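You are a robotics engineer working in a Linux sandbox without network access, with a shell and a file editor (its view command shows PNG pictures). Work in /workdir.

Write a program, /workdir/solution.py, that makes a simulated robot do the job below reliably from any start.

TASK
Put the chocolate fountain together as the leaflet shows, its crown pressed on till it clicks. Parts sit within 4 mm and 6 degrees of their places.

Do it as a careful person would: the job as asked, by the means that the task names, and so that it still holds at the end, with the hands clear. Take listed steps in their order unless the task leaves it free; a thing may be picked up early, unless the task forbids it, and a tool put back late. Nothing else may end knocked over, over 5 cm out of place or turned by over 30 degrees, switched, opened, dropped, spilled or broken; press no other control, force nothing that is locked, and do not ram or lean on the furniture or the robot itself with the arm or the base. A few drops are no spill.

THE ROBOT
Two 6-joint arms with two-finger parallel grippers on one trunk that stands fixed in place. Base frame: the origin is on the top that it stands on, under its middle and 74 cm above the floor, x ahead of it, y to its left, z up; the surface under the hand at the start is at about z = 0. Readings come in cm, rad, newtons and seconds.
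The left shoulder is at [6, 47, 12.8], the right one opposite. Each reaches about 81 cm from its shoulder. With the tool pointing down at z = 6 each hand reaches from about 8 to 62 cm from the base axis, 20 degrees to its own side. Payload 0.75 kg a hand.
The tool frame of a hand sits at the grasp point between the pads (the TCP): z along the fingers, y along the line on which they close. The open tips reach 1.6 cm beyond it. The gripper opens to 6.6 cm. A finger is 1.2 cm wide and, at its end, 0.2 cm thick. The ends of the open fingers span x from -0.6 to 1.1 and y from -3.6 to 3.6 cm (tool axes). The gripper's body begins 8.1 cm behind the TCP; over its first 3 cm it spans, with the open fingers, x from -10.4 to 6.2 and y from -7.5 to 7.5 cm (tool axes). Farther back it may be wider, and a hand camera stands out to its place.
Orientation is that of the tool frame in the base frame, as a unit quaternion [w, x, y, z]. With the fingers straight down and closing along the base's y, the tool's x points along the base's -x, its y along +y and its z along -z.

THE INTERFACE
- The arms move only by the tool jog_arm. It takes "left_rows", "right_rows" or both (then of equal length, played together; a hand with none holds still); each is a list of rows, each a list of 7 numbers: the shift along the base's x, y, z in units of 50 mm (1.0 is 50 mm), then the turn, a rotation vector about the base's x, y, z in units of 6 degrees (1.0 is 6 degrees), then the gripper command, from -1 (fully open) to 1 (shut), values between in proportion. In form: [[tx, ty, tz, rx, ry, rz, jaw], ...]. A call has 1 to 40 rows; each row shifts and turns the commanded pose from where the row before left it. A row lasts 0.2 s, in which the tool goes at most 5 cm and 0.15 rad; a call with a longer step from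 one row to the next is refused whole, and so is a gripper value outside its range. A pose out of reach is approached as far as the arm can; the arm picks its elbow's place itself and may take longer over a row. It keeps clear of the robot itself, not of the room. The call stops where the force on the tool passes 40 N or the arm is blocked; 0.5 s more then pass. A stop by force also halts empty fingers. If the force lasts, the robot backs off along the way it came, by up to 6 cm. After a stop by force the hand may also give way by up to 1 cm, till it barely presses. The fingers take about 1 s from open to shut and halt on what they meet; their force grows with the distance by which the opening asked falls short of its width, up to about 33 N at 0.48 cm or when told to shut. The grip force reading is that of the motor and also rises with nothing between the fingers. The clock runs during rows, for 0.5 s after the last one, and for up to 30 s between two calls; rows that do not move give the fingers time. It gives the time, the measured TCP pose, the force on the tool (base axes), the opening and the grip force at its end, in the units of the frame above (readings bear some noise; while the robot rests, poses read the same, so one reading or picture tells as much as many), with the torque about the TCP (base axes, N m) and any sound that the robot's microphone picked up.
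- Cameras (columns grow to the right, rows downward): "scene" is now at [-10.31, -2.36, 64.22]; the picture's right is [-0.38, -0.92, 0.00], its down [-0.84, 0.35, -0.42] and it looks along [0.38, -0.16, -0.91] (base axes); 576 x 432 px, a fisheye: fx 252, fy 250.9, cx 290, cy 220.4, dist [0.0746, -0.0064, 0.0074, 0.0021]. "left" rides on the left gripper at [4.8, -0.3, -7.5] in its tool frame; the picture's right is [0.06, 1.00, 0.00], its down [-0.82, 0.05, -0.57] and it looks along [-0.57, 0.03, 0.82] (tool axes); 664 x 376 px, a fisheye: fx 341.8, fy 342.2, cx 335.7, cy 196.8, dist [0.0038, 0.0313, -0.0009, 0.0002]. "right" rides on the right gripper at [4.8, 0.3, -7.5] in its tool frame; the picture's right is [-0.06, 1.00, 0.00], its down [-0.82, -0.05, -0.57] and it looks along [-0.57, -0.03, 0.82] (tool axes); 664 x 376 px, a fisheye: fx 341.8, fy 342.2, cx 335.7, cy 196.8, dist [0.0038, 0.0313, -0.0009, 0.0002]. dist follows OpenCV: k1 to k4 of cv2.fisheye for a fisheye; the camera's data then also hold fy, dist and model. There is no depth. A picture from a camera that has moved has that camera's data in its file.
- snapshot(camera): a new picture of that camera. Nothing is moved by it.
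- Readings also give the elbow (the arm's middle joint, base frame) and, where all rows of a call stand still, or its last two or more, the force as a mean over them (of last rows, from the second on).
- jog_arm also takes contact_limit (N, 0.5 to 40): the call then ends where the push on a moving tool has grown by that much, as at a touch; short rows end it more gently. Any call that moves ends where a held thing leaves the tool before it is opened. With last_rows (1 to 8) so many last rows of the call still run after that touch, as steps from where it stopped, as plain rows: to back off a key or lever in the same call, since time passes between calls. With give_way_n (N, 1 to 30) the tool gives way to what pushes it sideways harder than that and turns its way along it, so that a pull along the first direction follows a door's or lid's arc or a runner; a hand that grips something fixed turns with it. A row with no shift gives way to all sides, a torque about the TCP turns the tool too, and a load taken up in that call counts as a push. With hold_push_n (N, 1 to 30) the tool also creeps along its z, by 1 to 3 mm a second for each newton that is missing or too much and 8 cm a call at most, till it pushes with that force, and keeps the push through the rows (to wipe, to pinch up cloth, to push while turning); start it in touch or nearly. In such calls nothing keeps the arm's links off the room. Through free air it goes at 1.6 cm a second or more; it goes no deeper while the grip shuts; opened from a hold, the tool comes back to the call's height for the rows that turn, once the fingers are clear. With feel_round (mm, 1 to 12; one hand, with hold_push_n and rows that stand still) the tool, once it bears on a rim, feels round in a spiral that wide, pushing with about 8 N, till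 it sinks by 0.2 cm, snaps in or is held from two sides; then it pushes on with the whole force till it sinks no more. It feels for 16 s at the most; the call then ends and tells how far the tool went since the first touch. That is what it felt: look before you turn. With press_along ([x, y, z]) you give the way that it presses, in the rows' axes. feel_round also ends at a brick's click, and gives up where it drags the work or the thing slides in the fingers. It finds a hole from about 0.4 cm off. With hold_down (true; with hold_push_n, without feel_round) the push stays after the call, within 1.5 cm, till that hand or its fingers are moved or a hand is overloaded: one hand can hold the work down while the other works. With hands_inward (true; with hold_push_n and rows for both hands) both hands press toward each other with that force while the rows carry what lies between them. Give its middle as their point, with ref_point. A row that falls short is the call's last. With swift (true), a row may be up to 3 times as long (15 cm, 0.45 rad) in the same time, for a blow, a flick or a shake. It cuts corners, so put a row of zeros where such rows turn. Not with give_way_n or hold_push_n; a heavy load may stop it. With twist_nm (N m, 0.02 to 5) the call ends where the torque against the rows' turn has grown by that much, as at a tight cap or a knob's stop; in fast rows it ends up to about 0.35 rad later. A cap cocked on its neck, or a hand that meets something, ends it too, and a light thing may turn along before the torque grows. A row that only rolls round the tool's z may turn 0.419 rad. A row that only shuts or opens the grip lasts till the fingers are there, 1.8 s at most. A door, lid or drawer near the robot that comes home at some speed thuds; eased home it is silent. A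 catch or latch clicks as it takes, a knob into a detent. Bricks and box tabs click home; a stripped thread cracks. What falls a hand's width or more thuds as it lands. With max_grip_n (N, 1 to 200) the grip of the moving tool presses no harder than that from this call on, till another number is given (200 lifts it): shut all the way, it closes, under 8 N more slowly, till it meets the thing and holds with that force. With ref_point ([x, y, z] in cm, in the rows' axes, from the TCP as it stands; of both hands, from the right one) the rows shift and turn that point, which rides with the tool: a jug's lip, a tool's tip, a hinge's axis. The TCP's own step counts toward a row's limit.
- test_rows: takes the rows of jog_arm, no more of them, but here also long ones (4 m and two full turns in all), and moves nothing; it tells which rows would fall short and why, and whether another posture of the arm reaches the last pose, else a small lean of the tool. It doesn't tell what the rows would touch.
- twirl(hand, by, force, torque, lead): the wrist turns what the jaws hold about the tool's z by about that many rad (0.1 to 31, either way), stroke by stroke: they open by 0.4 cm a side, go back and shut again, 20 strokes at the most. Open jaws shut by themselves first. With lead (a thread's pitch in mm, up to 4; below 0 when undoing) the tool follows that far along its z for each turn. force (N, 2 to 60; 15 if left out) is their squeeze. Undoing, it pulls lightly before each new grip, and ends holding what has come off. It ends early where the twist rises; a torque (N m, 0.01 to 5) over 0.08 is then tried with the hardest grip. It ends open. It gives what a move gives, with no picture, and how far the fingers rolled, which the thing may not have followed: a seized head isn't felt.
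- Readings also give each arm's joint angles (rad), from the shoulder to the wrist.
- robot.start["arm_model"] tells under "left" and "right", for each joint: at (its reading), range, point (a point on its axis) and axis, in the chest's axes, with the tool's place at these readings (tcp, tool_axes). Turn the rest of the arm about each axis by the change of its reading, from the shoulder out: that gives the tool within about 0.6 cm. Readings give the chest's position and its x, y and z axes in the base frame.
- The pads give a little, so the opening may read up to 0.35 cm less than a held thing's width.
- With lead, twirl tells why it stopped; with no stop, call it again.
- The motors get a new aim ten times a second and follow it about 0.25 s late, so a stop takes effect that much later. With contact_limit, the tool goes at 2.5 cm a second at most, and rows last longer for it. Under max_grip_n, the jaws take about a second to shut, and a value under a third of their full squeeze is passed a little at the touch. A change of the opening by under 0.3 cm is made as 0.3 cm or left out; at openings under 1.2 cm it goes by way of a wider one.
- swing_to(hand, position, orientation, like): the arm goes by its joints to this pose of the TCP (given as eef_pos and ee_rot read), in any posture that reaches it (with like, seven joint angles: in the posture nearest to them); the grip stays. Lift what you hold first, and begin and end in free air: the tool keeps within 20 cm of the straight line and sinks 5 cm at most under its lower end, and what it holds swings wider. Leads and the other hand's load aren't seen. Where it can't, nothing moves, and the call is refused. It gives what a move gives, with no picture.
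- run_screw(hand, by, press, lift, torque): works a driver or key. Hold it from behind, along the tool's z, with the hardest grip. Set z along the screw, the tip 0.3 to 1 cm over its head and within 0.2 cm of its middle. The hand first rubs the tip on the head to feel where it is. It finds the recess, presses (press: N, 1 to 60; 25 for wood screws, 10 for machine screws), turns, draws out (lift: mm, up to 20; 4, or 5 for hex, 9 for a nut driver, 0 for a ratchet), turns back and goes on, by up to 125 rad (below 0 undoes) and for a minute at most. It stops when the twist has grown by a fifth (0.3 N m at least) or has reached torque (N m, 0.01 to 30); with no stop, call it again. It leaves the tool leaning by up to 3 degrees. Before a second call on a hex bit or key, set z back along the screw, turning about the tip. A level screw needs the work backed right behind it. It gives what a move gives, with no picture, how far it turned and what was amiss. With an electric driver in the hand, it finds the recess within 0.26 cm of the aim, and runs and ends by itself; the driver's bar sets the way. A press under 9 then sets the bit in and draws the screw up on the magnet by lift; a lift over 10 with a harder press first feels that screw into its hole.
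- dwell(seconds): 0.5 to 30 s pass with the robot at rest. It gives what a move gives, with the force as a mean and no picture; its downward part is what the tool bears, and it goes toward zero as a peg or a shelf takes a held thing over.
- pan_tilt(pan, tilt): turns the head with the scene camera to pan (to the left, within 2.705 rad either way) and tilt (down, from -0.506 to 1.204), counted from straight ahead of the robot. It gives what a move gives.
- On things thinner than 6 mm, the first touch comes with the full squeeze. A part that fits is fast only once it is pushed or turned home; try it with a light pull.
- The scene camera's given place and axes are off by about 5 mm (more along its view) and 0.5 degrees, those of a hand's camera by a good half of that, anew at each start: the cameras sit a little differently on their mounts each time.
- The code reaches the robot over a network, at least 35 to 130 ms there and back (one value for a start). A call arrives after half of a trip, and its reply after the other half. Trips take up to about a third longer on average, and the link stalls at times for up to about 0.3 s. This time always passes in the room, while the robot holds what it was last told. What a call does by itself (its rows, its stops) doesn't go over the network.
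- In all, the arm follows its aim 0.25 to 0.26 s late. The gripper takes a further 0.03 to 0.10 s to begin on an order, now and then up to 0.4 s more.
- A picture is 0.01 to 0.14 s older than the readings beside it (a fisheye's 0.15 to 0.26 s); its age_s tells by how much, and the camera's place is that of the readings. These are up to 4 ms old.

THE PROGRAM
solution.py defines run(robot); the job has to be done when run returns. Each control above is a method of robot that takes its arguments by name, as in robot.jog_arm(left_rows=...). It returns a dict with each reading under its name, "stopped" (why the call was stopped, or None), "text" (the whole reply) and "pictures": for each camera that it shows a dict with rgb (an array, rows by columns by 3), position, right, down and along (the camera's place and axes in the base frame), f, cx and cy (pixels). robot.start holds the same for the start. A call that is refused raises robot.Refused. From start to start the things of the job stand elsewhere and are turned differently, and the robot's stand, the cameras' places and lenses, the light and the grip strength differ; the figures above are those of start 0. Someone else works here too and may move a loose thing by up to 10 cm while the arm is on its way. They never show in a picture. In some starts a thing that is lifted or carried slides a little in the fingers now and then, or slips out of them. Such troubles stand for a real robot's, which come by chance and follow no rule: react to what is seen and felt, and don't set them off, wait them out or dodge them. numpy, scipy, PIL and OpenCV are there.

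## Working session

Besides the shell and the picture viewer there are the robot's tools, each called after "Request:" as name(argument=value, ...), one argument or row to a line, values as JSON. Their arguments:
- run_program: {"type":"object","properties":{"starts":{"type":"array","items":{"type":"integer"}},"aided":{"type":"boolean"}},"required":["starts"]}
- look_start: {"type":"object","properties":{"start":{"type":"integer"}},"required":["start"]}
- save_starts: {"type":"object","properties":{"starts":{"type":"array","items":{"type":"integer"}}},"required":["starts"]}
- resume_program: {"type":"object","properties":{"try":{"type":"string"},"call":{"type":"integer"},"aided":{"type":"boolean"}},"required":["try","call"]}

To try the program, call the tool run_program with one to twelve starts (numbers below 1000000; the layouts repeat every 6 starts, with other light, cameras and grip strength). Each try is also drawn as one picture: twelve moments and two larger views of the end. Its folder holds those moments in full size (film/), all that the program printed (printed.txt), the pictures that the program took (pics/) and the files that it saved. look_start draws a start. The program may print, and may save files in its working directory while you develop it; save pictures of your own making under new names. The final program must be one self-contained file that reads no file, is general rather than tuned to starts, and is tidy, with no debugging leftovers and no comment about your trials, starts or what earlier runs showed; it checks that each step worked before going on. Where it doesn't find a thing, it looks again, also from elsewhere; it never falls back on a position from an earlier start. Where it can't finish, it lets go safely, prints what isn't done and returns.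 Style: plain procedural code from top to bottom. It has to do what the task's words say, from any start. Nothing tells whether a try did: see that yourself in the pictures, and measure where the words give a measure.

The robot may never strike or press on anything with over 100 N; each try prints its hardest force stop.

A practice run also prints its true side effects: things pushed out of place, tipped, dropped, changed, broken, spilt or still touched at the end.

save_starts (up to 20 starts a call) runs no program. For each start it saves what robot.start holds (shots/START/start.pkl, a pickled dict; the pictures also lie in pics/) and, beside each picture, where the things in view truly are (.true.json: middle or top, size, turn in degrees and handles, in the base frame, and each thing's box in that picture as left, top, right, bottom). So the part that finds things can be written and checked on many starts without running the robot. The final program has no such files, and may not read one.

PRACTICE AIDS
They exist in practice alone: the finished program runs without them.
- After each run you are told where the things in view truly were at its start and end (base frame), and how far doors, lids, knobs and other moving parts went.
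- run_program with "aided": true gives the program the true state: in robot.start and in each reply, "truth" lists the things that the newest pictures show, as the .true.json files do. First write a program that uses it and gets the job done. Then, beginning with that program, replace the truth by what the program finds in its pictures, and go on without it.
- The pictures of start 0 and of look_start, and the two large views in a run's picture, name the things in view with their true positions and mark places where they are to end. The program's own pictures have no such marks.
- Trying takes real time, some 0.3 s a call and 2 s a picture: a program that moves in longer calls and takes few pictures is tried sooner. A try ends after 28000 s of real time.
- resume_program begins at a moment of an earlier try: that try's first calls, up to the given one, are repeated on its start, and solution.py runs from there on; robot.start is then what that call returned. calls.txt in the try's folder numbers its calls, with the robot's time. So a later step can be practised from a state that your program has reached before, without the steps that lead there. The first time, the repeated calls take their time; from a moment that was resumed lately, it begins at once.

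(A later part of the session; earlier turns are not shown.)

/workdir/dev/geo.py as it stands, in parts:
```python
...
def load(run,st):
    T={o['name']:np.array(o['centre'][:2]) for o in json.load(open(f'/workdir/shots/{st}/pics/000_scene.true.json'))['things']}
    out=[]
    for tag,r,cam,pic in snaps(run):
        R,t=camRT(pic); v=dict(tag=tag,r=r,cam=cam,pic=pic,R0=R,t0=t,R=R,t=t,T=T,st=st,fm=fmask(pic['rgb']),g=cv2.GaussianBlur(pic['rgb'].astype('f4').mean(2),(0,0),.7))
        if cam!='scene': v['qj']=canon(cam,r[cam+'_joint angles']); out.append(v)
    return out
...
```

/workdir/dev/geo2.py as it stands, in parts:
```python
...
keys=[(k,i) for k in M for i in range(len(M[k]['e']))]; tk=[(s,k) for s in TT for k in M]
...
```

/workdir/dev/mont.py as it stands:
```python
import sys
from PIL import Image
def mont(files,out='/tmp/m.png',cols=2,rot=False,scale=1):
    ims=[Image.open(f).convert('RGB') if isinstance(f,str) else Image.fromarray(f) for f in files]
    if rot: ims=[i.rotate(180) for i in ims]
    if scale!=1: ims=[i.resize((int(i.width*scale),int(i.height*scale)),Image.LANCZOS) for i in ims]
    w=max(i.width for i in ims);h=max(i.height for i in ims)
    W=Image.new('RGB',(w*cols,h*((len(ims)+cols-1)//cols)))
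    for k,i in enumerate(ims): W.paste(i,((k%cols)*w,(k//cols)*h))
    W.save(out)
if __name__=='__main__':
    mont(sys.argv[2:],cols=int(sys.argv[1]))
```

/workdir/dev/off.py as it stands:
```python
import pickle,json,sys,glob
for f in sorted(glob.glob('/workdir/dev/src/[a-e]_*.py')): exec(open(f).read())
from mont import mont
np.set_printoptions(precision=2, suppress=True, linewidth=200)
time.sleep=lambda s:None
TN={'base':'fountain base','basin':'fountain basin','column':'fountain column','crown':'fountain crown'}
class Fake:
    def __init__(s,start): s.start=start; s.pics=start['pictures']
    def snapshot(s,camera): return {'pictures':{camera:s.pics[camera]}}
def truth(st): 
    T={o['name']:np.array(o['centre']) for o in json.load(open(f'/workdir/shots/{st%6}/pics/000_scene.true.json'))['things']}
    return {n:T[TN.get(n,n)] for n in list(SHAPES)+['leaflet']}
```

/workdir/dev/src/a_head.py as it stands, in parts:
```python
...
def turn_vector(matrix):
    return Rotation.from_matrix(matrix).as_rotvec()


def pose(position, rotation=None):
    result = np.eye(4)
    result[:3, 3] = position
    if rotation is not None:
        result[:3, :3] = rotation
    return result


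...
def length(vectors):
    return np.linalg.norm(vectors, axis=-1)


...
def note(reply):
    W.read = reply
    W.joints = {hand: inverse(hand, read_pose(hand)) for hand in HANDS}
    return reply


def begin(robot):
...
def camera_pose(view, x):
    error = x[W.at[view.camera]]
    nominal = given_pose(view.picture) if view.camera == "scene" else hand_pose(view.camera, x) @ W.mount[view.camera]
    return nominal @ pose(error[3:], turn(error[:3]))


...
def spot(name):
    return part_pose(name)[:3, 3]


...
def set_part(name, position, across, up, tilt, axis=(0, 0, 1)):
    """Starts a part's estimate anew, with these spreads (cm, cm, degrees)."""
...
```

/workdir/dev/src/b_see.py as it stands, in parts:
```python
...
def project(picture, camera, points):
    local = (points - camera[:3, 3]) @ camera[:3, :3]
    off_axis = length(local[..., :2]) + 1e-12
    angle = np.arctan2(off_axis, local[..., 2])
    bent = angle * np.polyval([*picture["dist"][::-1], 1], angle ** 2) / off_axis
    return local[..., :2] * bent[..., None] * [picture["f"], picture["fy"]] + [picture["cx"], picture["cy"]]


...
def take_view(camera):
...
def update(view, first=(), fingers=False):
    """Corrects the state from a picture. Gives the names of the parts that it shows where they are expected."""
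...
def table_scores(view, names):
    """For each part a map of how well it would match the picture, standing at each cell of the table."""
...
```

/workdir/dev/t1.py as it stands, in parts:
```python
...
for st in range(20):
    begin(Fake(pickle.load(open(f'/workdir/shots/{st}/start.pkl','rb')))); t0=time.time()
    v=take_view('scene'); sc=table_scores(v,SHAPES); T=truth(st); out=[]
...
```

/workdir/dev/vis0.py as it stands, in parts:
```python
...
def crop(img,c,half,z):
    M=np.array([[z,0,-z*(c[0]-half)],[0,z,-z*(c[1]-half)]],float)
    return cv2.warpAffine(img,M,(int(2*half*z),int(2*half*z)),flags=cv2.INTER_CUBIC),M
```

View /workdir/start0/pics/000_scene.png

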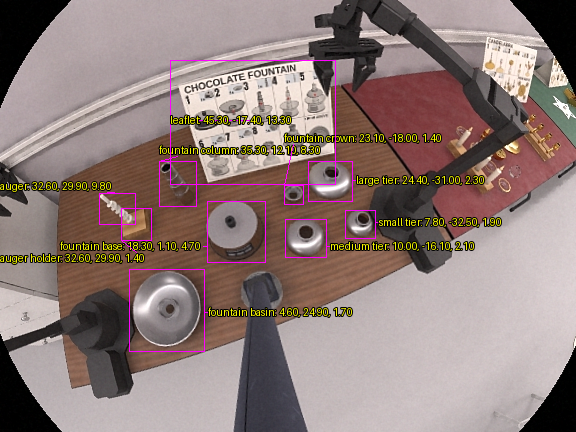

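```bash
cd /workdir/dev; cat e4.py; cat geo2.py; python3 -c "
import pickle
L=pickle.load(open('/workdir/runs/006_start0/log.pkl','rb'))
print(len(L)); 
for t,r in L[:12]: print(t, list(r.get('pictures',{}).keys()), r.get('t'))
r=[r for t,r in L if t.startswith('snap')][3]
print(r.keys()); print(r['truth']); p=list(r['pictures'].values())[0]; print({k:v for k,v in p.items() if k!='rgb'})
"
```

```text
def run(robot):
    init(robot)
    rng=np.random.default_rng(int(abs(robot.start['left_eef_pos'][0])*100))
    try:
        for h,s in (('right',-1),('left',1)):
            go(h,S.cmd[h][0]*[1,1,0]+[0,0,33])
        go('left',[25,42,30],tool_R(0,0))
        for h,s in (('right',-1),('left',1)):
            go(h,[22,s*20,29],top_R(180+s*25,25))
            n=0
            while n<22:
                p=np.array([rng.uniform(6,26),s*rng.uniform(-3,30),rng.uniform(24,33) if s>0 else rng.uniform(17,33)])
                psi=180+s*rng.uniform(-30,85); th=rng.uniform(10,60); R=top_R(psi,th); q=ik(h,p,R)
                if q is None: continue
                w=p-20*R[:,2]; d=p+R@[-10.5,0,-11]
                if w[0]<15 or d[0]>37 or q[2]<.7 or abs(q[5])>2.8 or q[4]>2.1 or q[4]<.5 or (s>0 and d[2]<23) or np.linalg.norm((w-SHO[h])[:2])<20: continue
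                r=go(h,p,R,settle=3)
                if r['stopped']: return
                snap(h,'cal'); n+=1
            if h=='right':
                go(h,[17,2,30],top_R(115,45)); go(h,[17,2,27])
                for d in [[0,0,-.1]]*8+[[.1,0,0]]*8+[[-.1,0,0]]*14+[[0,.1,0]]*8+[[0,-.1,0]]*12:
                    r=note(robot.jog_arm(right_rows=[[d[0]/5,d[1]/5,d[2]/5,0,0,0,-1]]),'small'); S.cmd[h]=(S.cmd[h][0]+d,S.cmd[h][1])
                    print('small',d,pose(h)[0],pose(h)[0]-S.cmd[h][0],r['right_contact_force'])
                for i in range(4):
                    r=note(robot.dwell(seconds=2)); print('dwell',pose(h)[0])
            go(h,[22,s*35,30],top_R(180+s*25,15))
        note(robot.pan_tilt(pan=0,tilt=1.2)); snap('scene')
    finally: save()
from geo import *
import geo
G=pickle.load(open('G.pkl','rb')); V=[v for W in G.values() for v in W]
TT={}
for v in V: v['T']=TT.setdefault(v['st'],v['T'])
T0={s:{k:c.copy() for k,c in T.items()} for s,T in TT.items()}
keys=[(k,i) for k in M for i in range(len(M[k]['e']))]; tk=[(s,k) for s in TT for k in M]
# scan (r,z) for the uncertain circles
def scan(k,i,rs,zs):
    best=[]; cir=M[k]['e'][i]
    for r in rs:
        for z in zs:
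            tot=0;n=0
            for v in V[::2]:
                a,uv,nr=samples(v['pic'],v['R'],v['t'],v['T'],k,[r,z],v['fm'],6) if 0 else v['_s']
                if len(a)==0: continue
                uv=proj(v['pic'],v['R'],v['t'],circ(v['T'][k],r,z,a)); f=lambda P:map_coordinates(v['g'],[P[:,1],P[:,0]],order=1,mode='nearest')
                tot+=np.tanh(cir[2]*(f(uv-.7*nr)-f(uv+.7*nr))/25).sum(); n+=len(a)
            best.append((tot/n,r,z))
    return sorted(best)[::-1][:3]
for k,i in keys:
    if main(k,i) or 'base' in k and i<3 or ('tier' in k and i==3): continue
    cir=M[k]['e'][i]
    for v in V: v['_s']=samples(v['pic'],v['R'],v['t'],v['T'],k,cir,v['fm'],5)
    b=scan(k,i,cir[0]+np.arange(-.3,.31,.05),[cir[1]] if cir[3] else cir[1]+np.arange(-1,1.01,.1))
    cir[0],cir[1]=b[0][1:]
for it,rng in enumerate([3,2,2,1.5,1.5,1.5]):
    n=2*len(keys)+2*len(tk); H=np.zeros((n,n)); b=np.zeros(n); st={}
    for v in V:
        rows=[]
        for o in collect(v,rng):
            r,J=jac(v,o); A=np.zeros((len(r),6+n)); A[:,:6]=J[:,:6]; c=6+2*keys.index(o[:2]); A[:,c]=J[:,6]; A[:,c+1]=J[:,7]*(1-M[o[0]]['e'][o[1]][3])
            c=6+2*len(keys)+2*tk.index((v['st'],o[0])); A[:,c:c+2]=J[:,8:]; rows.append((r,A)); st.setdefault(o[:2],[]).append((r,o[5]))
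        r,A=map(np.concatenate,zip(*rows)); w=1/(1+(r/.4)**2); Hv=A.T@(A*w[:,None]); bv=A.T@(w*r); Hv[:6,:6]+=np.diag([400]*3+[1]*3)
        K=np.linalg.solve(Hv[:6,:6],np.c_[Hv[:6,6:],bv[:6]]); H+=Hv[6:,6:]-Hv[6:,:6]@K[:,:-1]; b+=bv[6:]-Hv[6:,:6]@K[:,-1]; v['K']=K; v['H']=Hv[:6,:6]
    pw=np.r_[np.ones(2*len(keys)),np.full(2*len(tk),100.)]**2; p0=np.r_[np.zeros(2*len(keys)),np.concatenate([TT[s][k]-T0[s][k] for s,k in tk])]
    dx=-np.linalg.solve(H+np.diag(pw),b+pw*p0)
    for j,(k,i) in enumerate(keys): M[k]['e'][i][0]+=dx[2*j]; M[k]['e'][i][1]+=dx[2*j+1]
    for j,(s,k) in enumerate(tk): TT[s][k]+=dx[2*len(keys)+2*j:][:2]
    for v in V:
        d=-(v['K'][:,-1]+v['K'][:,:-1]@dx); v['R']=v['R']@rv(d[:3]); v['t']=v['t']+d[3:]; fitpose(v,[1.5,1.5],3,1,None)
for k,i in [a for a in keys if a in st]:
    r=np.concatenate([a for a,_ in st[k,i]]); print(k,i,np.round(M[k]['e'][i],2),'n',len(r),'inl',round((abs(r)<.6).sum()/sum(n for _,n in st[k,i]),2),'mad',round(np.median(abs(r)),2))
print([np.round(TT[s][k]-T0[s][k],2).tolist() for s,k in tk])
for key,W in G.items():
  for sag in (.0001,.01):
    x=fitmodel(W,sag); D=[]
    for v in W:
        R,t=model(v,x); C=np.linalg.inv(v['H'])*.1; D.append(np.r_[np.degrees(Rot.from_matrix(v['R']@R.T).as_rotvec()),v['t']-t,np.degrees(np.sqrt(np.trace(C[:3,:3])))])
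    D=np.array(D); print(key,np.degrees(x[:9]).round(1),x[9:12].round(2),np.degrees(x[12:]).round(2),'\n   rms',np.sqrt((D**2).mean(0)).round(2),'mad',np.median(abs(D),0).round(2))
pickle.dump((G,M),open('G2.pkl','wb'))
153
go [] 1.0
go [] 2.0
go [] 3.5
go [] 5.5
go [] 8.3
snap cal ['right'] 8.3
go [] 11.1
snap cal ['right'] 11.1
go [] 13.2
snap cal ['right'] 13.2
go [] 15.7
snap cal ['right'] 15.7
dict_keys(['stopped', 'text', 't', 'left_eef_pos', 'left_ee_rot', 'left_contact_force', 'left_mean force', 'left_torque', 'left_opening', 'left_finger_force', 'left_joint angles', 'left_elbow', 'right_eef_pos', 'right_ee_rot', 'right_contact_force', 'right_mean force', 'right_torque', 'right_opening', 'right_finger_force', 'right_joint angles', 'right_elbow', "right joints allow a turn about the tool's z of", 'chest position', 'chest axes', 'head pan, tilt', 'truth', 'pictures', 'taken'])
[{'name': 'fountain base', 'centre': [18.3, 1.1, 4.7], 'size': [15.8, 15.8, 9.4], 'yaw': -94.0, 'tilt': 0, 'foot_top_z': [0.0, 9.4]}, {'name': 'fountain basin', 'centre': [4.6, 24.9, 1.7], 'size': [19.3, 19.3, 3.4], 'yaw': -102.0, 'tilt': 0, 'foot_top_z': [0.0, 3.4]}, {'name': 'fountain column', 'centre': [35.3, 12.1, 8.3], 'size': [4.7, 4.7, 16.6], 'yaw': -75.0, 'tilt': 0, 'foot_top_z': [0.0, 16.6]}, {'name': 'auger', 'centre': [32.6, 29.9, 9.8], 'size': [2.4, 2.4, 18.4], 'yaw': -91.0, 'tilt': 0, 'foot_top_z': [0.6, 19.0]}, {'name': 'large tier', 'centre': [24.4, -31.0, 2.3], 'size': [14.0, 14.0, 4.6], 'yaw': -91.0, 'tilt': 0, 'foot_top_z': [0.0, 4.6]}, {'name': 'medium tier', 'centre': [10.0, -16.1, 2.1], 'size': [11.2, 11.2, 4.2], 'yaw': -85.0, 'tilt': 0, 'foot_top_z': [0.0, 4.2]}, {'name': 'small tier', 'centre': [7.8, -32.5, 1.9], 'size': [8.6, 8.6, 3.8], 'yaw': -119.0, 'tilt': 0, 'foot_top_z':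 [0.0, 3.8]}, {'name': 'fountain crown', 'centre': [23.1, -18.0, 1.4], 'size': [5.2, 5.2, 2.7], 'yaw': -88.0, 'tilt': 0, 'foot_top_z': [0.0, 2.7]}, {'name': 'leaflet', 'centre': [45.3, -17.4, 13.3], 'size': [42.0, 19.3, 26.5], 'yaw': -96.0, 'tilt': 0, 'foot_top_z': [0.0, 26.5]}, {'name': 'auger holder', 'centre': [32.6, 29.9, 1.4], 'size': [8.0, 7.0, 2.8], 'yaw': -92.0, 'tilt': 0, 'foot_top_z': [0.0, 2.8]}]
{'position': array([23.23, -6.3 , 35.54]), 'right': array([ 0.8092,  0.5865, -0.0345]), 'down': array([ 0.5737, -0.776 ,  0.2622]), 'along': array([ 0.127 , -0.232 , -0.9644]), 'f': 341.8, 'cx': 335.7, 'cy': 196.8, 'fy': 342.2, 'dist': array([ 0.0038,  0.0313, -0.0009,  0.0002]), 'model': 'fisheye', 'age_s': 0.207}
```

```bash
cd /workdir/dev; cat > t2.py <<'EOF'
exec(open('off.py').read())
G,M=pickle.load(open('G2.pkl','rb'))
print(G.keys(), list(G.values())[0][0].keys())
for st in (0,3):
    L=pickle.load(open(f'/workdir/runs/006_start{st}/log.pkl','rb'))
    S=[r for t,r in L if t.startswith('snap')]
    F=Fake(pickle.load(open(f'/workdir/shots/{st}/start.pkl','rb'))); begin(F); T=truth(st)
    r=S[-1]; F.pics=r['pictures']; note(r)
    v=take_view('scene'); sc=table_scores(v,SHAPES)
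    for n,s in sc.items():
        near=length(GRID-T[n][:2])<2.5; k=np.argmax(np.where(near,s,-9)); p=GRID.reshape(-1,2)[k]
        set_part(n,[*p,AUGER_FOOT*(n=='auger')],1.2,0.02,0.1 if n!='auger' else 1.0)
    def rep(): return ' '.join('%s(%.2f %.2f)'%(n[:3],*(spot(n)-T[n])[:2]) for n in SHAPES)
    print(rep()); t0=time.time()
    print(update(v),round(time.time()-t0,1)); print(rep())
    for hand in ('right','left'):
        views=[r for r in S if hand in r['pictures']]
        key=[k for k in G if k[0]==st and k[1]==hand][0] if not isinstance(list(G)[0],str) else None
        for i,r in enumerate(views[:9]):
            F.pics=r['pictures']; note(r); t0=time.time()
            v=take_view(hand); C0=camera_pose(v,W.x)
            seen=update(v,('base',),fingers=i<2)
            g=[g for g in G[key] if np.allclose(g['pic']['position'],v.picture['position'])][0]
            C=camera_pose(v,W.x)
            f=lambda C:(C[:3,3]-g['t'],np.degrees(turn_vector(C[:3,:3]@g['R'].T)))
            print(hand,i,[s[:3] for s in seen],'pre',*f(C0),'post',*f(C),round(time.time()-t0,1))
        print(rep()); print(np.degrees(W.x[W.at[hand,'offset']]),np.degrees(np.sqrt(np.diag(W.cov)[W.at[hand,'offset']])),W.x[W.at[hand]])
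EOF
python3 t2.py
```

```text
dict_keys([(0, 'right'), (0, 'left'), (3, 'right'), (3, 'left')]) dict_keys(['tag', 'r', 'cam', 'pic', 'R0', 't0', 'R', 't', 'T', 'st', 'fm', 'g', 'qj', 'n', 'q', 'H', 'tq', '_s', 'K'])
bas(-0.05 0.90) bas(0.15 0.60) col(-0.30 0.65) aug(-0.10 0.60) lar(-0.15 1.50) med(0.00 1.10) sma(0.20 1.50) cro(-0.10 1.25)
['base', 'basin', 'column', 'auger', 'large tier', 'medium tier', 'small tier', 'crown'] 0.2
bas(0.12 0.91) bas(0.36 0.54) col(-0.30 0.69) aug(-1.32 -0.23) lar(0.06 1.51) med(0.26 1.15) sma(0.30 1.52) cro(0.08 1.16)
right 0 ['fin', 'bas', 'col', 'med', 'cro'] pre [-0.68  0.73 -1.03] [-1.19 -4.87  1.32] post [ 0.09  0.74 -0.18] [-0.15  0.1  -0.01] 2.2
right 1 ['fin', 'bas', 'bas', 'lar', 'med', 'cro'] pre [ 0.08  0.64 -0.  ] [ 0.1  -0.11  0.04] post [-0.02  0.51 -0.07] [-0.05 -0.09 -0.04] 0.2
right 2 ['bas', 'lar', 'med', 'cro'] pre [0.03 0.59 0.  ] [-0.17  0.23 -0.1 ] post [-0.03  0.48 -0.04] [-0.09  0.13 -0.19] 0.1
right 3 ['bas', 'col', 'lar', 'med', 'cro'] pre [-0.03  0.42 -0.11] [-0.15  0.19 -0.06] post [ 0.01  0.42 -0.04] [-0.02  0.09 -0.21] 0.1
right 4 ['bas', 'bas', 'med', 'sma', 'cro'] pre [-0.08  0.51  0.04] [ 0.07 -0.07 -0.38] post [-0.2   0.44 -0.07] [-0.03 -0.1  -0.28] 0.1
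right 5 ['med', 'sma'] pre [-1.01  0.68  0.03] [-0.42 -1.98 -0.53] post [-1.05  0.67  0.02] [-0.5  -2.03 -0.39] 0.1
right 6 ['bas', 'med', 'sma', 'cro'] pre [-0.16  0.34 -0.04] [ 0.02 -0.22 -0.15] post [-0.15  0.37 -0.02] [ 0.02 -0.08 -0.33] 0.1
right 7 ['bas', 'bas', 'lar', 'med', 'cro'] pre [-0.08  0.4  -0.06] [ 0.11 -0.04 -0.25] post [-0.12  0.4  -0.03] [-0.02 -0.01 -0.24] 0.1
right 8 ['bas'] pre [ 0.13  0.39 -0.13] [ 0.06  0.24 -0.22] post [ 0.09  0.39 -0.12] [ 0.03  0.26 -0.18] 0.0
bas(-0.02 0.43) bas(0.08 0.34) col(-0.00 0.32) aug(-1.18 -0.48) lar(-0.16 0.42) med(-0.11 0.44) sma(-0.21 0.50) cro(-0.16 0.33)
[-1.89 -0.17 -0.32  5.07  1.2   0.48] [0.34 0.18 0.22 0.09 0.13 0.15] [-0.    0.    0.   -0.09 -0.04 -0.02]
left 0 ['fin', 'bas', 'bas', 'lar', 'med', 'cro'] pre [-1.07 -0.93 -1.18] [ 3.24 -5.5   0.04] post [-0.02  0.44 -0.11] [-0.1   0.04 -0.15] 1.1
left 1 ['fin', 'bas', 'bas', 'col', 'lar', 'med', 'cro'] pre [-0.23  0.67  0.09] [-0.48  0.12  0.01] post [-0.51  0.46 -0.04] [-0.01 -0.01  0.23] 0.2
left 2 ['bas'] pre [-0.65  0.48 -0.2 ] [0.02 0.3  0.83] post [-0.61  0.55 -0.16] [-0.09  0.1   1.11] 0.1
left 3 ['bas', 'bas', 'lar', 'med', 'sma'] pre [-0.1   0.52  0.23] [-0.02 -0.04  0.42] post [-0.49  0.25  0.01] [0.08 0.01 0.19] 0.1
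left 4 ['bas', 'bas', 'col'] pre [0.17 0.53 0.32] [-0.15  0.26  0.27] post [-0.23  0.11  0.04] [-0.06  0.31  0.06] 0.1
left 5 ['bas', 'bas', 'col'] pre [-0.42  0.17 -0.2 ] [0.18 0.09 0.08] post [-0.44  0.14 -0.01] [-0.16 -0.03 -0.04] 0.1
left 6 ['bas', 'bas'] pre [-0.2  -0.02  0.19] [-0.09  0.05  0.09] post [-0.32 -0.14 -0.05] [0.21 0.13 0.01] 0.1
left 7 ['bas', 'bas'] pre [-0.22 -0.08  0.01] [-0.03  0.27 -0.04] post [-0.23 -0.06  0.  ] [ 0.04  0.27 -0.03] 0.1
left 8 ['bas', 'bas', 'lar', 'med', 'sma', 'cro'] pre [-0.79 -0.24 -0.05] [ 0.07 -0.08  0.08] post [-0.57 -0.09 -0.02] [-0.05 -0.17  0.03] 0.2
bas(-0.38 -0.04) bas(-0.37 -0.10) col(-0.38 -0.10) aug(-1.62 -0.85) lar(-0.43 -0.05) med(-0.42 -0.06) sma(-0.47 0.01) cro(-0.46 -0.13)
[ 2.65 -0.54  0.15 -6.37  2.13  1.23] [0.12 0.13 0.16 0.08 0.12 0.14] [ 0.    0.   -0.   -0.2   0.42  0.31]
bas(0.55 -0.70) bas(-0.10 -0.90) col(0.30 -0.50) aug(0.60 -0.45) lar(0.70 -1.20) med(0.30 -1.00) sma(0.35 -1.05) cro(0.60 -1.00)
['base', 'basin', 'column', 'auger', 'large tier', 'medium tier', 'small tier', 'crown'] 0.2
bas(0.02 -0.63) bas(-0.23 -0.77) col(-0.28 -0.75) aug(2.30 -0.47) lar(0.24 -0.72) med(0.18 -0.77) sma(0.16 -0.85) cro(0.16 -0.66)
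right 0 ['fin', 'bas', 'bas', 'col', 'med', 'cro'] pre [ 0.04  0.08 -0.64] [-2.43 -1.9   0.71] post [ 0.07 -0.33 -0.  ] [-0.23  0.06  0.65] 2.0
right 1 ['fin', 'bas', 'bas', 'col'] pre [ 0.08 -0.19  0.23] [0.15 0.07 0.59] post [ 0.21 -0.21 -0.01] [0.02 0.01 0.82] 0.3
right 2 ['bas', 'lar', 'med', 'sma', 'cro'] pre [ 0.08 -0.35 -0.17] [-0.23  0.03  0.75] post [ 0.2  -0.13  0.01] [ 0.1  -0.29  0.55] 0.1
right 3 ['bas', 'lar', 'med'] pre [ 0.41 -0.06  0.03] [0.05 0.17 0.58] post [ 0.28  0.07 -0.01] [0.07 0.13 0.68] 0.1
right 4 ['lar', 'med', 'sma'] pre [ 0.43  0.02 -0.05] [ 0.02 -0.02  0.5 ] post [ 0.46  0.07 -0.  ] [-0.04 -0.04  0.52] 0.1
right 5 ['bas', 'bas', 'col', 'lar', 'med', 'cro'] pre [0.24 0.23 0.13] [ 0.29 -0.35  0.58] post [0.34 0.27 0.02] [ 0.05 -0.16  0.46] 0.3
right 6 ['bas', 'lar', 'med', 'sma', 'cro'] pre [ 0.42  0.18 -0.02] [0.24 0.17 0.61] post [ 0.44  0.19 -0.06] [0.19 0.12 0.49] 0.1
right 7 ['bas', 'lar', 'med', 'sma', 'cro'] pre [ 0.07  0.16 -0.05] [-0.12 -0.24  0.54] post [ 0.12  0.16 -0.01] [ 0.01 -0.25  0.51] 0.3
right 8 ['bas', 'bas', 'col', 'med', 'cro'] pre [0.29 0.24 0.01] [-0.03  0.    0.59] post [ 0.23  0.3  -0.04] [-0.09 -0.02  0.57] 0.2
bas(0.17 0.22) bas(-0.10 0.11) col(-0.04 0.20) aug(2.54 0.51) lar(0.41 0.22) med(0.34 0.08) sma(0.44 0.09) cro(0.34 0.19)
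[-0.55 -0.15 -0.53  2.72 -1.06 -0.98] [0.35 0.14 0.17 0.09 0.12 0.14] [-0.   -0.01  0.   -0.02 -0.02  0.46]
left 0 ['fin', 'bas', 'bas', 'col'] pre [-0.19 -0.02 -0.58] [ 1.95 -0.76  0.87] post [ 0.18  0.12 -0.08] [ 0.21 -0.01  0.47] 1.3
left 1 ['fin', 'bas', 'bas', 'col', 'aug', 'lar', 'cro'] pre [ 0.25  0.1  -0.07] [0.25 0.1  0.38] post [ 0.06  0.2  -0.01] [0.06 0.04 0.52] 0.2
left 2 ['bas', 'col', 'med'] pre [-0.13  0.13 -0.18] [ 0.27 -0.23  0.46] post [0.16 0.05 0.06] [ 0.11 -0.1   0.3 ] 0.1
left 3 ['bas', 'bas', 'lar', 'med', 'sma'] pre [0.24 0.07 0.03] [-0.05 -0.05  0.18] post [ 0.31  0.06 -0.02] [0.05 0.05 0.33] 0.1
left 4 ['bas', 'bas', 'col', 'aug'] pre [ 0.22  0.06 -0.03] [ 0.12 -0.06  0.44] post [ 0.25 -0.01 -0.05] [ 0.19 -0.08  0.26] 0.1
left 5 ['bas', 'col', 'med', 'sma', 'cro'] pre [ 0.18  0.   -0.01] [ 0.08 -0.12  0.35] post [0.19 0.03 0.  ] [ 0.07 -0.08  0.33] 0.3
left 6 ['bas', 'bas', 'col', 'aug', 'lar', 'cro'] pre [ 0.32  0.03 -0.01] [0.05 0.09 0.29] post [ 0.29  0.09 -0.04] [-0.01  0.11  0.39] 0.2
left 7 ['bas', 'bas', 'col', 'cro'] pre [ 0.06  0.02 -0.02] [ 0.04 -0.06  0.35] post [ 0.14 -0.   -0.01] [ 0.12 -0.06  0.39] 0.1
left 8 ['bas', 'bas', 'col', 'aug'] pre [ 0.23  0.03 -0.05] [ 0.13 -0.04  0.37] post [ 0.23  0.   -0.06] [0.13 0.   0.37] 0.1
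bas(0.29 0.10) bas(0.10 0.03) col(0.17 0.06) aug(1.86 0.28) lar(0.41 0.12) med(0.41 0.03) sma(0.47 0.06) cro(0.40 0.10)
[ 0.79 -0.47  0.34 -1.55 -0.78  0.97] [0.13 0.15 0.18 0.08 0.12 0.17] [ 0.    0.    0.   -0.29  0.05 -0.11]
```

```bash
cd /workdir/dev; cat > t3.py <<'EOF'
exec(open('off.py').read())
from vis0 import crop
G,M=pickle.load(open('G2.pkl','rb'))
ims=[]
for key in G:
    T=truth(key[0]); a=T['auger']
    for g in G[key]:
        C=pose(g['t'],g['R']); P=np.array([[a[0],a[1],z] for z in (2.8,10,19)])
        uv=project(g['pic'],C,P); 
        if ((uv>0)&(uv<[664,376])).all():
            print(key,length(P-g['t']).round(1),uv.round().ravel())
            im=g['pic']['rgb'].copy()
            c,Mx=crop(im,uv[[0,2]].mean(0),110,2.2)
            for p in uv: cv2.circle(c,tuple((Mx@[*p,1]).astype(int).tolist()),2,(255,0,0),-1)
            ims.append(c)
mont(ims[:6],cols=3)
for st in range(20):
    J=json.load(open(f'/workdir/shots/{st}/pics/000_scene.true.json'))['things']
    S=pickle.load(open(f'/workdir/shots/{st}/start.pkl','rb'))
    print(st,[ (o['name'][-5:],o.get('foot_top_z',[None])[0],o.get('tilt')) for o in J][:4], S['chest position'], S['pictures']['scene']['position'])
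EOF
python3 t3.py
```

```text
(0, 'left') [40.3 34.1 27. ] [205. 251. 188. 280. 157. 336.]
(0, 'left') [33.5 26.9 19.4] [357. 223. 361. 256. 371. 329.]
(0, 'left') [40.3 34.  26.9] [409. 253. 424. 282. 452. 338.]
(0, 'left') [42.9 36.7 29.5] [473. 225. 495. 247. 536. 288.]
(3, 'right') [44.6 38.9 32.7] [553. 148. 588. 132. 649. 102.]
(3, 'right') [56.6 52.7 48.9] [561.  84. 585.  51. 620.   1.]
(3, 'right') [45.7 39.7 33. ] [519.  94. 548.  76. 599.  45.]
(3, 'left') [39.7 33.  25.1] [317. 210. 316. 235. 313. 286.]
(3, 'left') [41.  34.5 26.8] [264. 276. 252. 301. 231. 350.]
(3, 'left') [40.5 34.  26.3] [198. 283. 172. 295. 120. 318.]
(3, 'left') [41.1 34.6 27.1] [260. 280. 247. 307. 224. 359.]
(3, 'left') [37.  30.3 22.3] [250. 147. 231. 165. 192. 205.]
(3, 'left') [36.5 29.7 21.7] [294. 215. 287. 240. 273. 294.]
(3, 'left') [34.3 27.4 19.1] [284. 159. 272. 180. 246. 226.]
(3, 'left') [38.8 32.7 25.8] [316. 227. 311. 263. 302. 332.]
(3, 'left') [33.5 27.  19.5] [223. 149. 195. 171. 136. 221.]
(3, 'left') [40.1 33.6 26.1] [208. 235. 185. 214. 142. 173.]
0 [(' base', 0.0, 0), ('basin', 0.0, 0), ('olumn', 0.0, 0), ('auger', 0.6, 0)] [0.01, -0.01, 12.8] [-10.31  -2.36  64.22]
1 [(' base', 0.0, 0), ('basin', 0.0, 0), ('olumn', 0.0, 0), ('auger', 0.6, 0)] [-0.0, -0.02, 12.81] [-10.37  -1.    63.89]
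2 [(' base', 0.0, 0), ('basin', 0.0, 0), ('olumn', 0.0, 0), ('auger', 0.6, 0)] [-0.03, -0.01, 12.82] [-9.38  1.68 64.83]
3 [(' base', 0.0, 0), ('basin', 0.0, 0), ('olumn', 0.0, 0), ('auger', 0.6, 0)] [0.01, 0.01, 12.79] [-9.22 -1.89 65.05]
4 [(' base', 0.0, 0), ('basin', 0.0, 0), ('olumn', 0.0, 0), ('auger', 0.6, 0)] [-0.01, 0.01, 12.8] [-10.64   2.    63.89]
5 [(' base', 0.0, 0), ('basin', 0.0, 0), ('olumn', 0.0, 0), ('auger', 0.6, 0)] [-0.01, 0.01, 12.8] [-9.68  0.43 64.38]
6 [(' base', 0.0, 0), ('basin', 0.0, 0), ('olumn', 0.0, 0), ('auger', 0.6, 0)] [-0.01, 0.01, 12.79] [-9.73 -0.22 64.14]
7 [(' base', 0.0, 0), ('basin', 0.0, 0), ('olumn', 0.0, 0), ('auger', 0.6, 0)] [0.01, -0.01, 12.81] [-10.47  -1.46  63.89]
8 [(' base', 0.0, 0), ('basin', 0.0, 0), ('olumn', 0.0, 0), ('auger', 0.6, 0)] [0.0, 0.01, 12.81] [-9.74  1.83 64.54]
9 [(' base', 0.0, 0), ('basin', 0.0, 0), ('olumn', 0.0, 0), ('auger', 0.6, 0)] [-0.01, -0.0, 12.79] [-8.62  0.39 65.44]
10 [(' base', 0.0, 0), ('basin', 0.0, 0), ('olumn', 0.0, 0), ('auger', 0.6, 0)] [0.0, 0.0, 12.8] [-8.15 -0.01 66.04]
11 [(' base', 0.0, 0), ('basin', 0.0, 0), ('olumn', 0.0, 0), ('auger', 0.6, 0)] [0.01, -0.0, 12.81] [-8.84  2.47 65.68]
12 [(' base', 0.0, 0), ('basin', 0.0, 0), ('olumn', 0.0, 0), ('auger', 0.6, 0)] [-0.01, -0.0, 12.79] [-8.74  2.66 65.87]
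13 [(' base', 0.0, 0), ('basin', 0.0, 0), ('olumn', 0.0, 0), ('auger', 0.6, 0)] [0.0, 0.02, 12.8] [-10.8   -2.36  63.89]
14 [(' base', 0.0, 0), ('basin', 0.0, 0), ('olumn', 0.0, 0), ('auger', 0.6, 0)] [0.01, -0.01, 12.8] [-9.28  3.1  65.45]
15 [(' base', 0.0, 0), ('basin', 0.0, 0), ('olumn', 0.0, 0), ('auger', 0.6, 0)] [-0.01, -0.01, 12.78] [-10.48   3.07  64.36]
16 [(' base', 0.0, 0), ('basin', 0.0, 0), ('olumn', 0.0, 0), ('auger', 0.6, 0)] [0.01, -0.01, 12.8] [-10.37  -1.04  63.88]
17 [(' base', 0.0, 0), ('basin', 0.0, 0), ('olumn', 0.0, 0), ('auger', 0.6, 0)] [0.0, 0.01, 12.8] [-9.93  0.3  64.17]
18 [(' base', 0.0, 0), ('basin', 0.0, 0), ('olumn', 0.0, 0), ('auger', 0.6, 0)] [-0.01, 0.0, 12.82] [-10.32  -0.71  63.88]
19 [(' base', 0.0, 0), ('basin', 0.0, 0), ('olumn', 0.0, 0), ('auger', 0.6, 0)] [0.0, -0.0, 12.81] [-10.2   -1.86  64.17]
```

View /tmp/m.png

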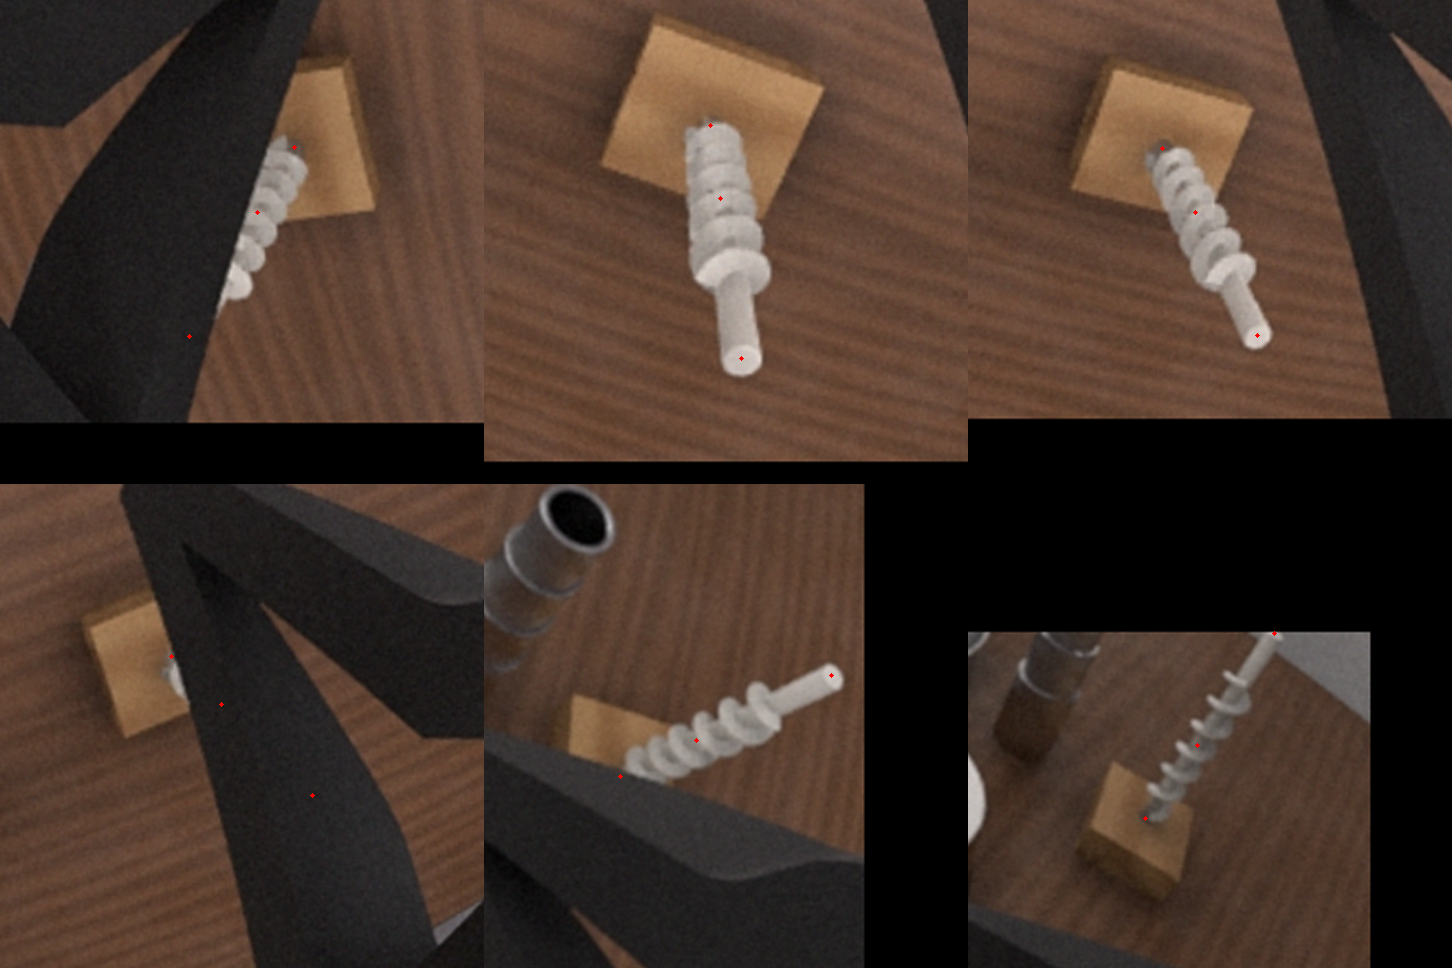

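```bash
cd /workdir/dev; cat > t4.py <<'EOF'
exec(open('off.py').read())
G,M=pickle.load(open('G2.pkl','rb'))
ims=[]
for key in G:
    for g in G[key]:
        C=pose(g['t'],g['R']); P=np.array([[0,0,0],[0,0,5],[0,0,10],[0,0,20],[-5,0,0],[5,0,0],[0,5,0],[0,-5,0]],float)
        uv=project(g['pic'],C,P); 
        if ((uv[:3]>20)&(uv[:3]<[644,356])).all():
            im=g['pic']['rgb'].copy()
            for i,p in enumerate(uv): cv2.circle(im,tuple(p.astype(int).tolist()),2,(255,0,0) if i<4 else (0,255,0),-1)
            ims.append(im)
print(len(ims)); mont([ims[i] for i in (0,5,len(ims)//2,-1)],cols=2)
EOF
python3 t4.py
```

```text
37
```

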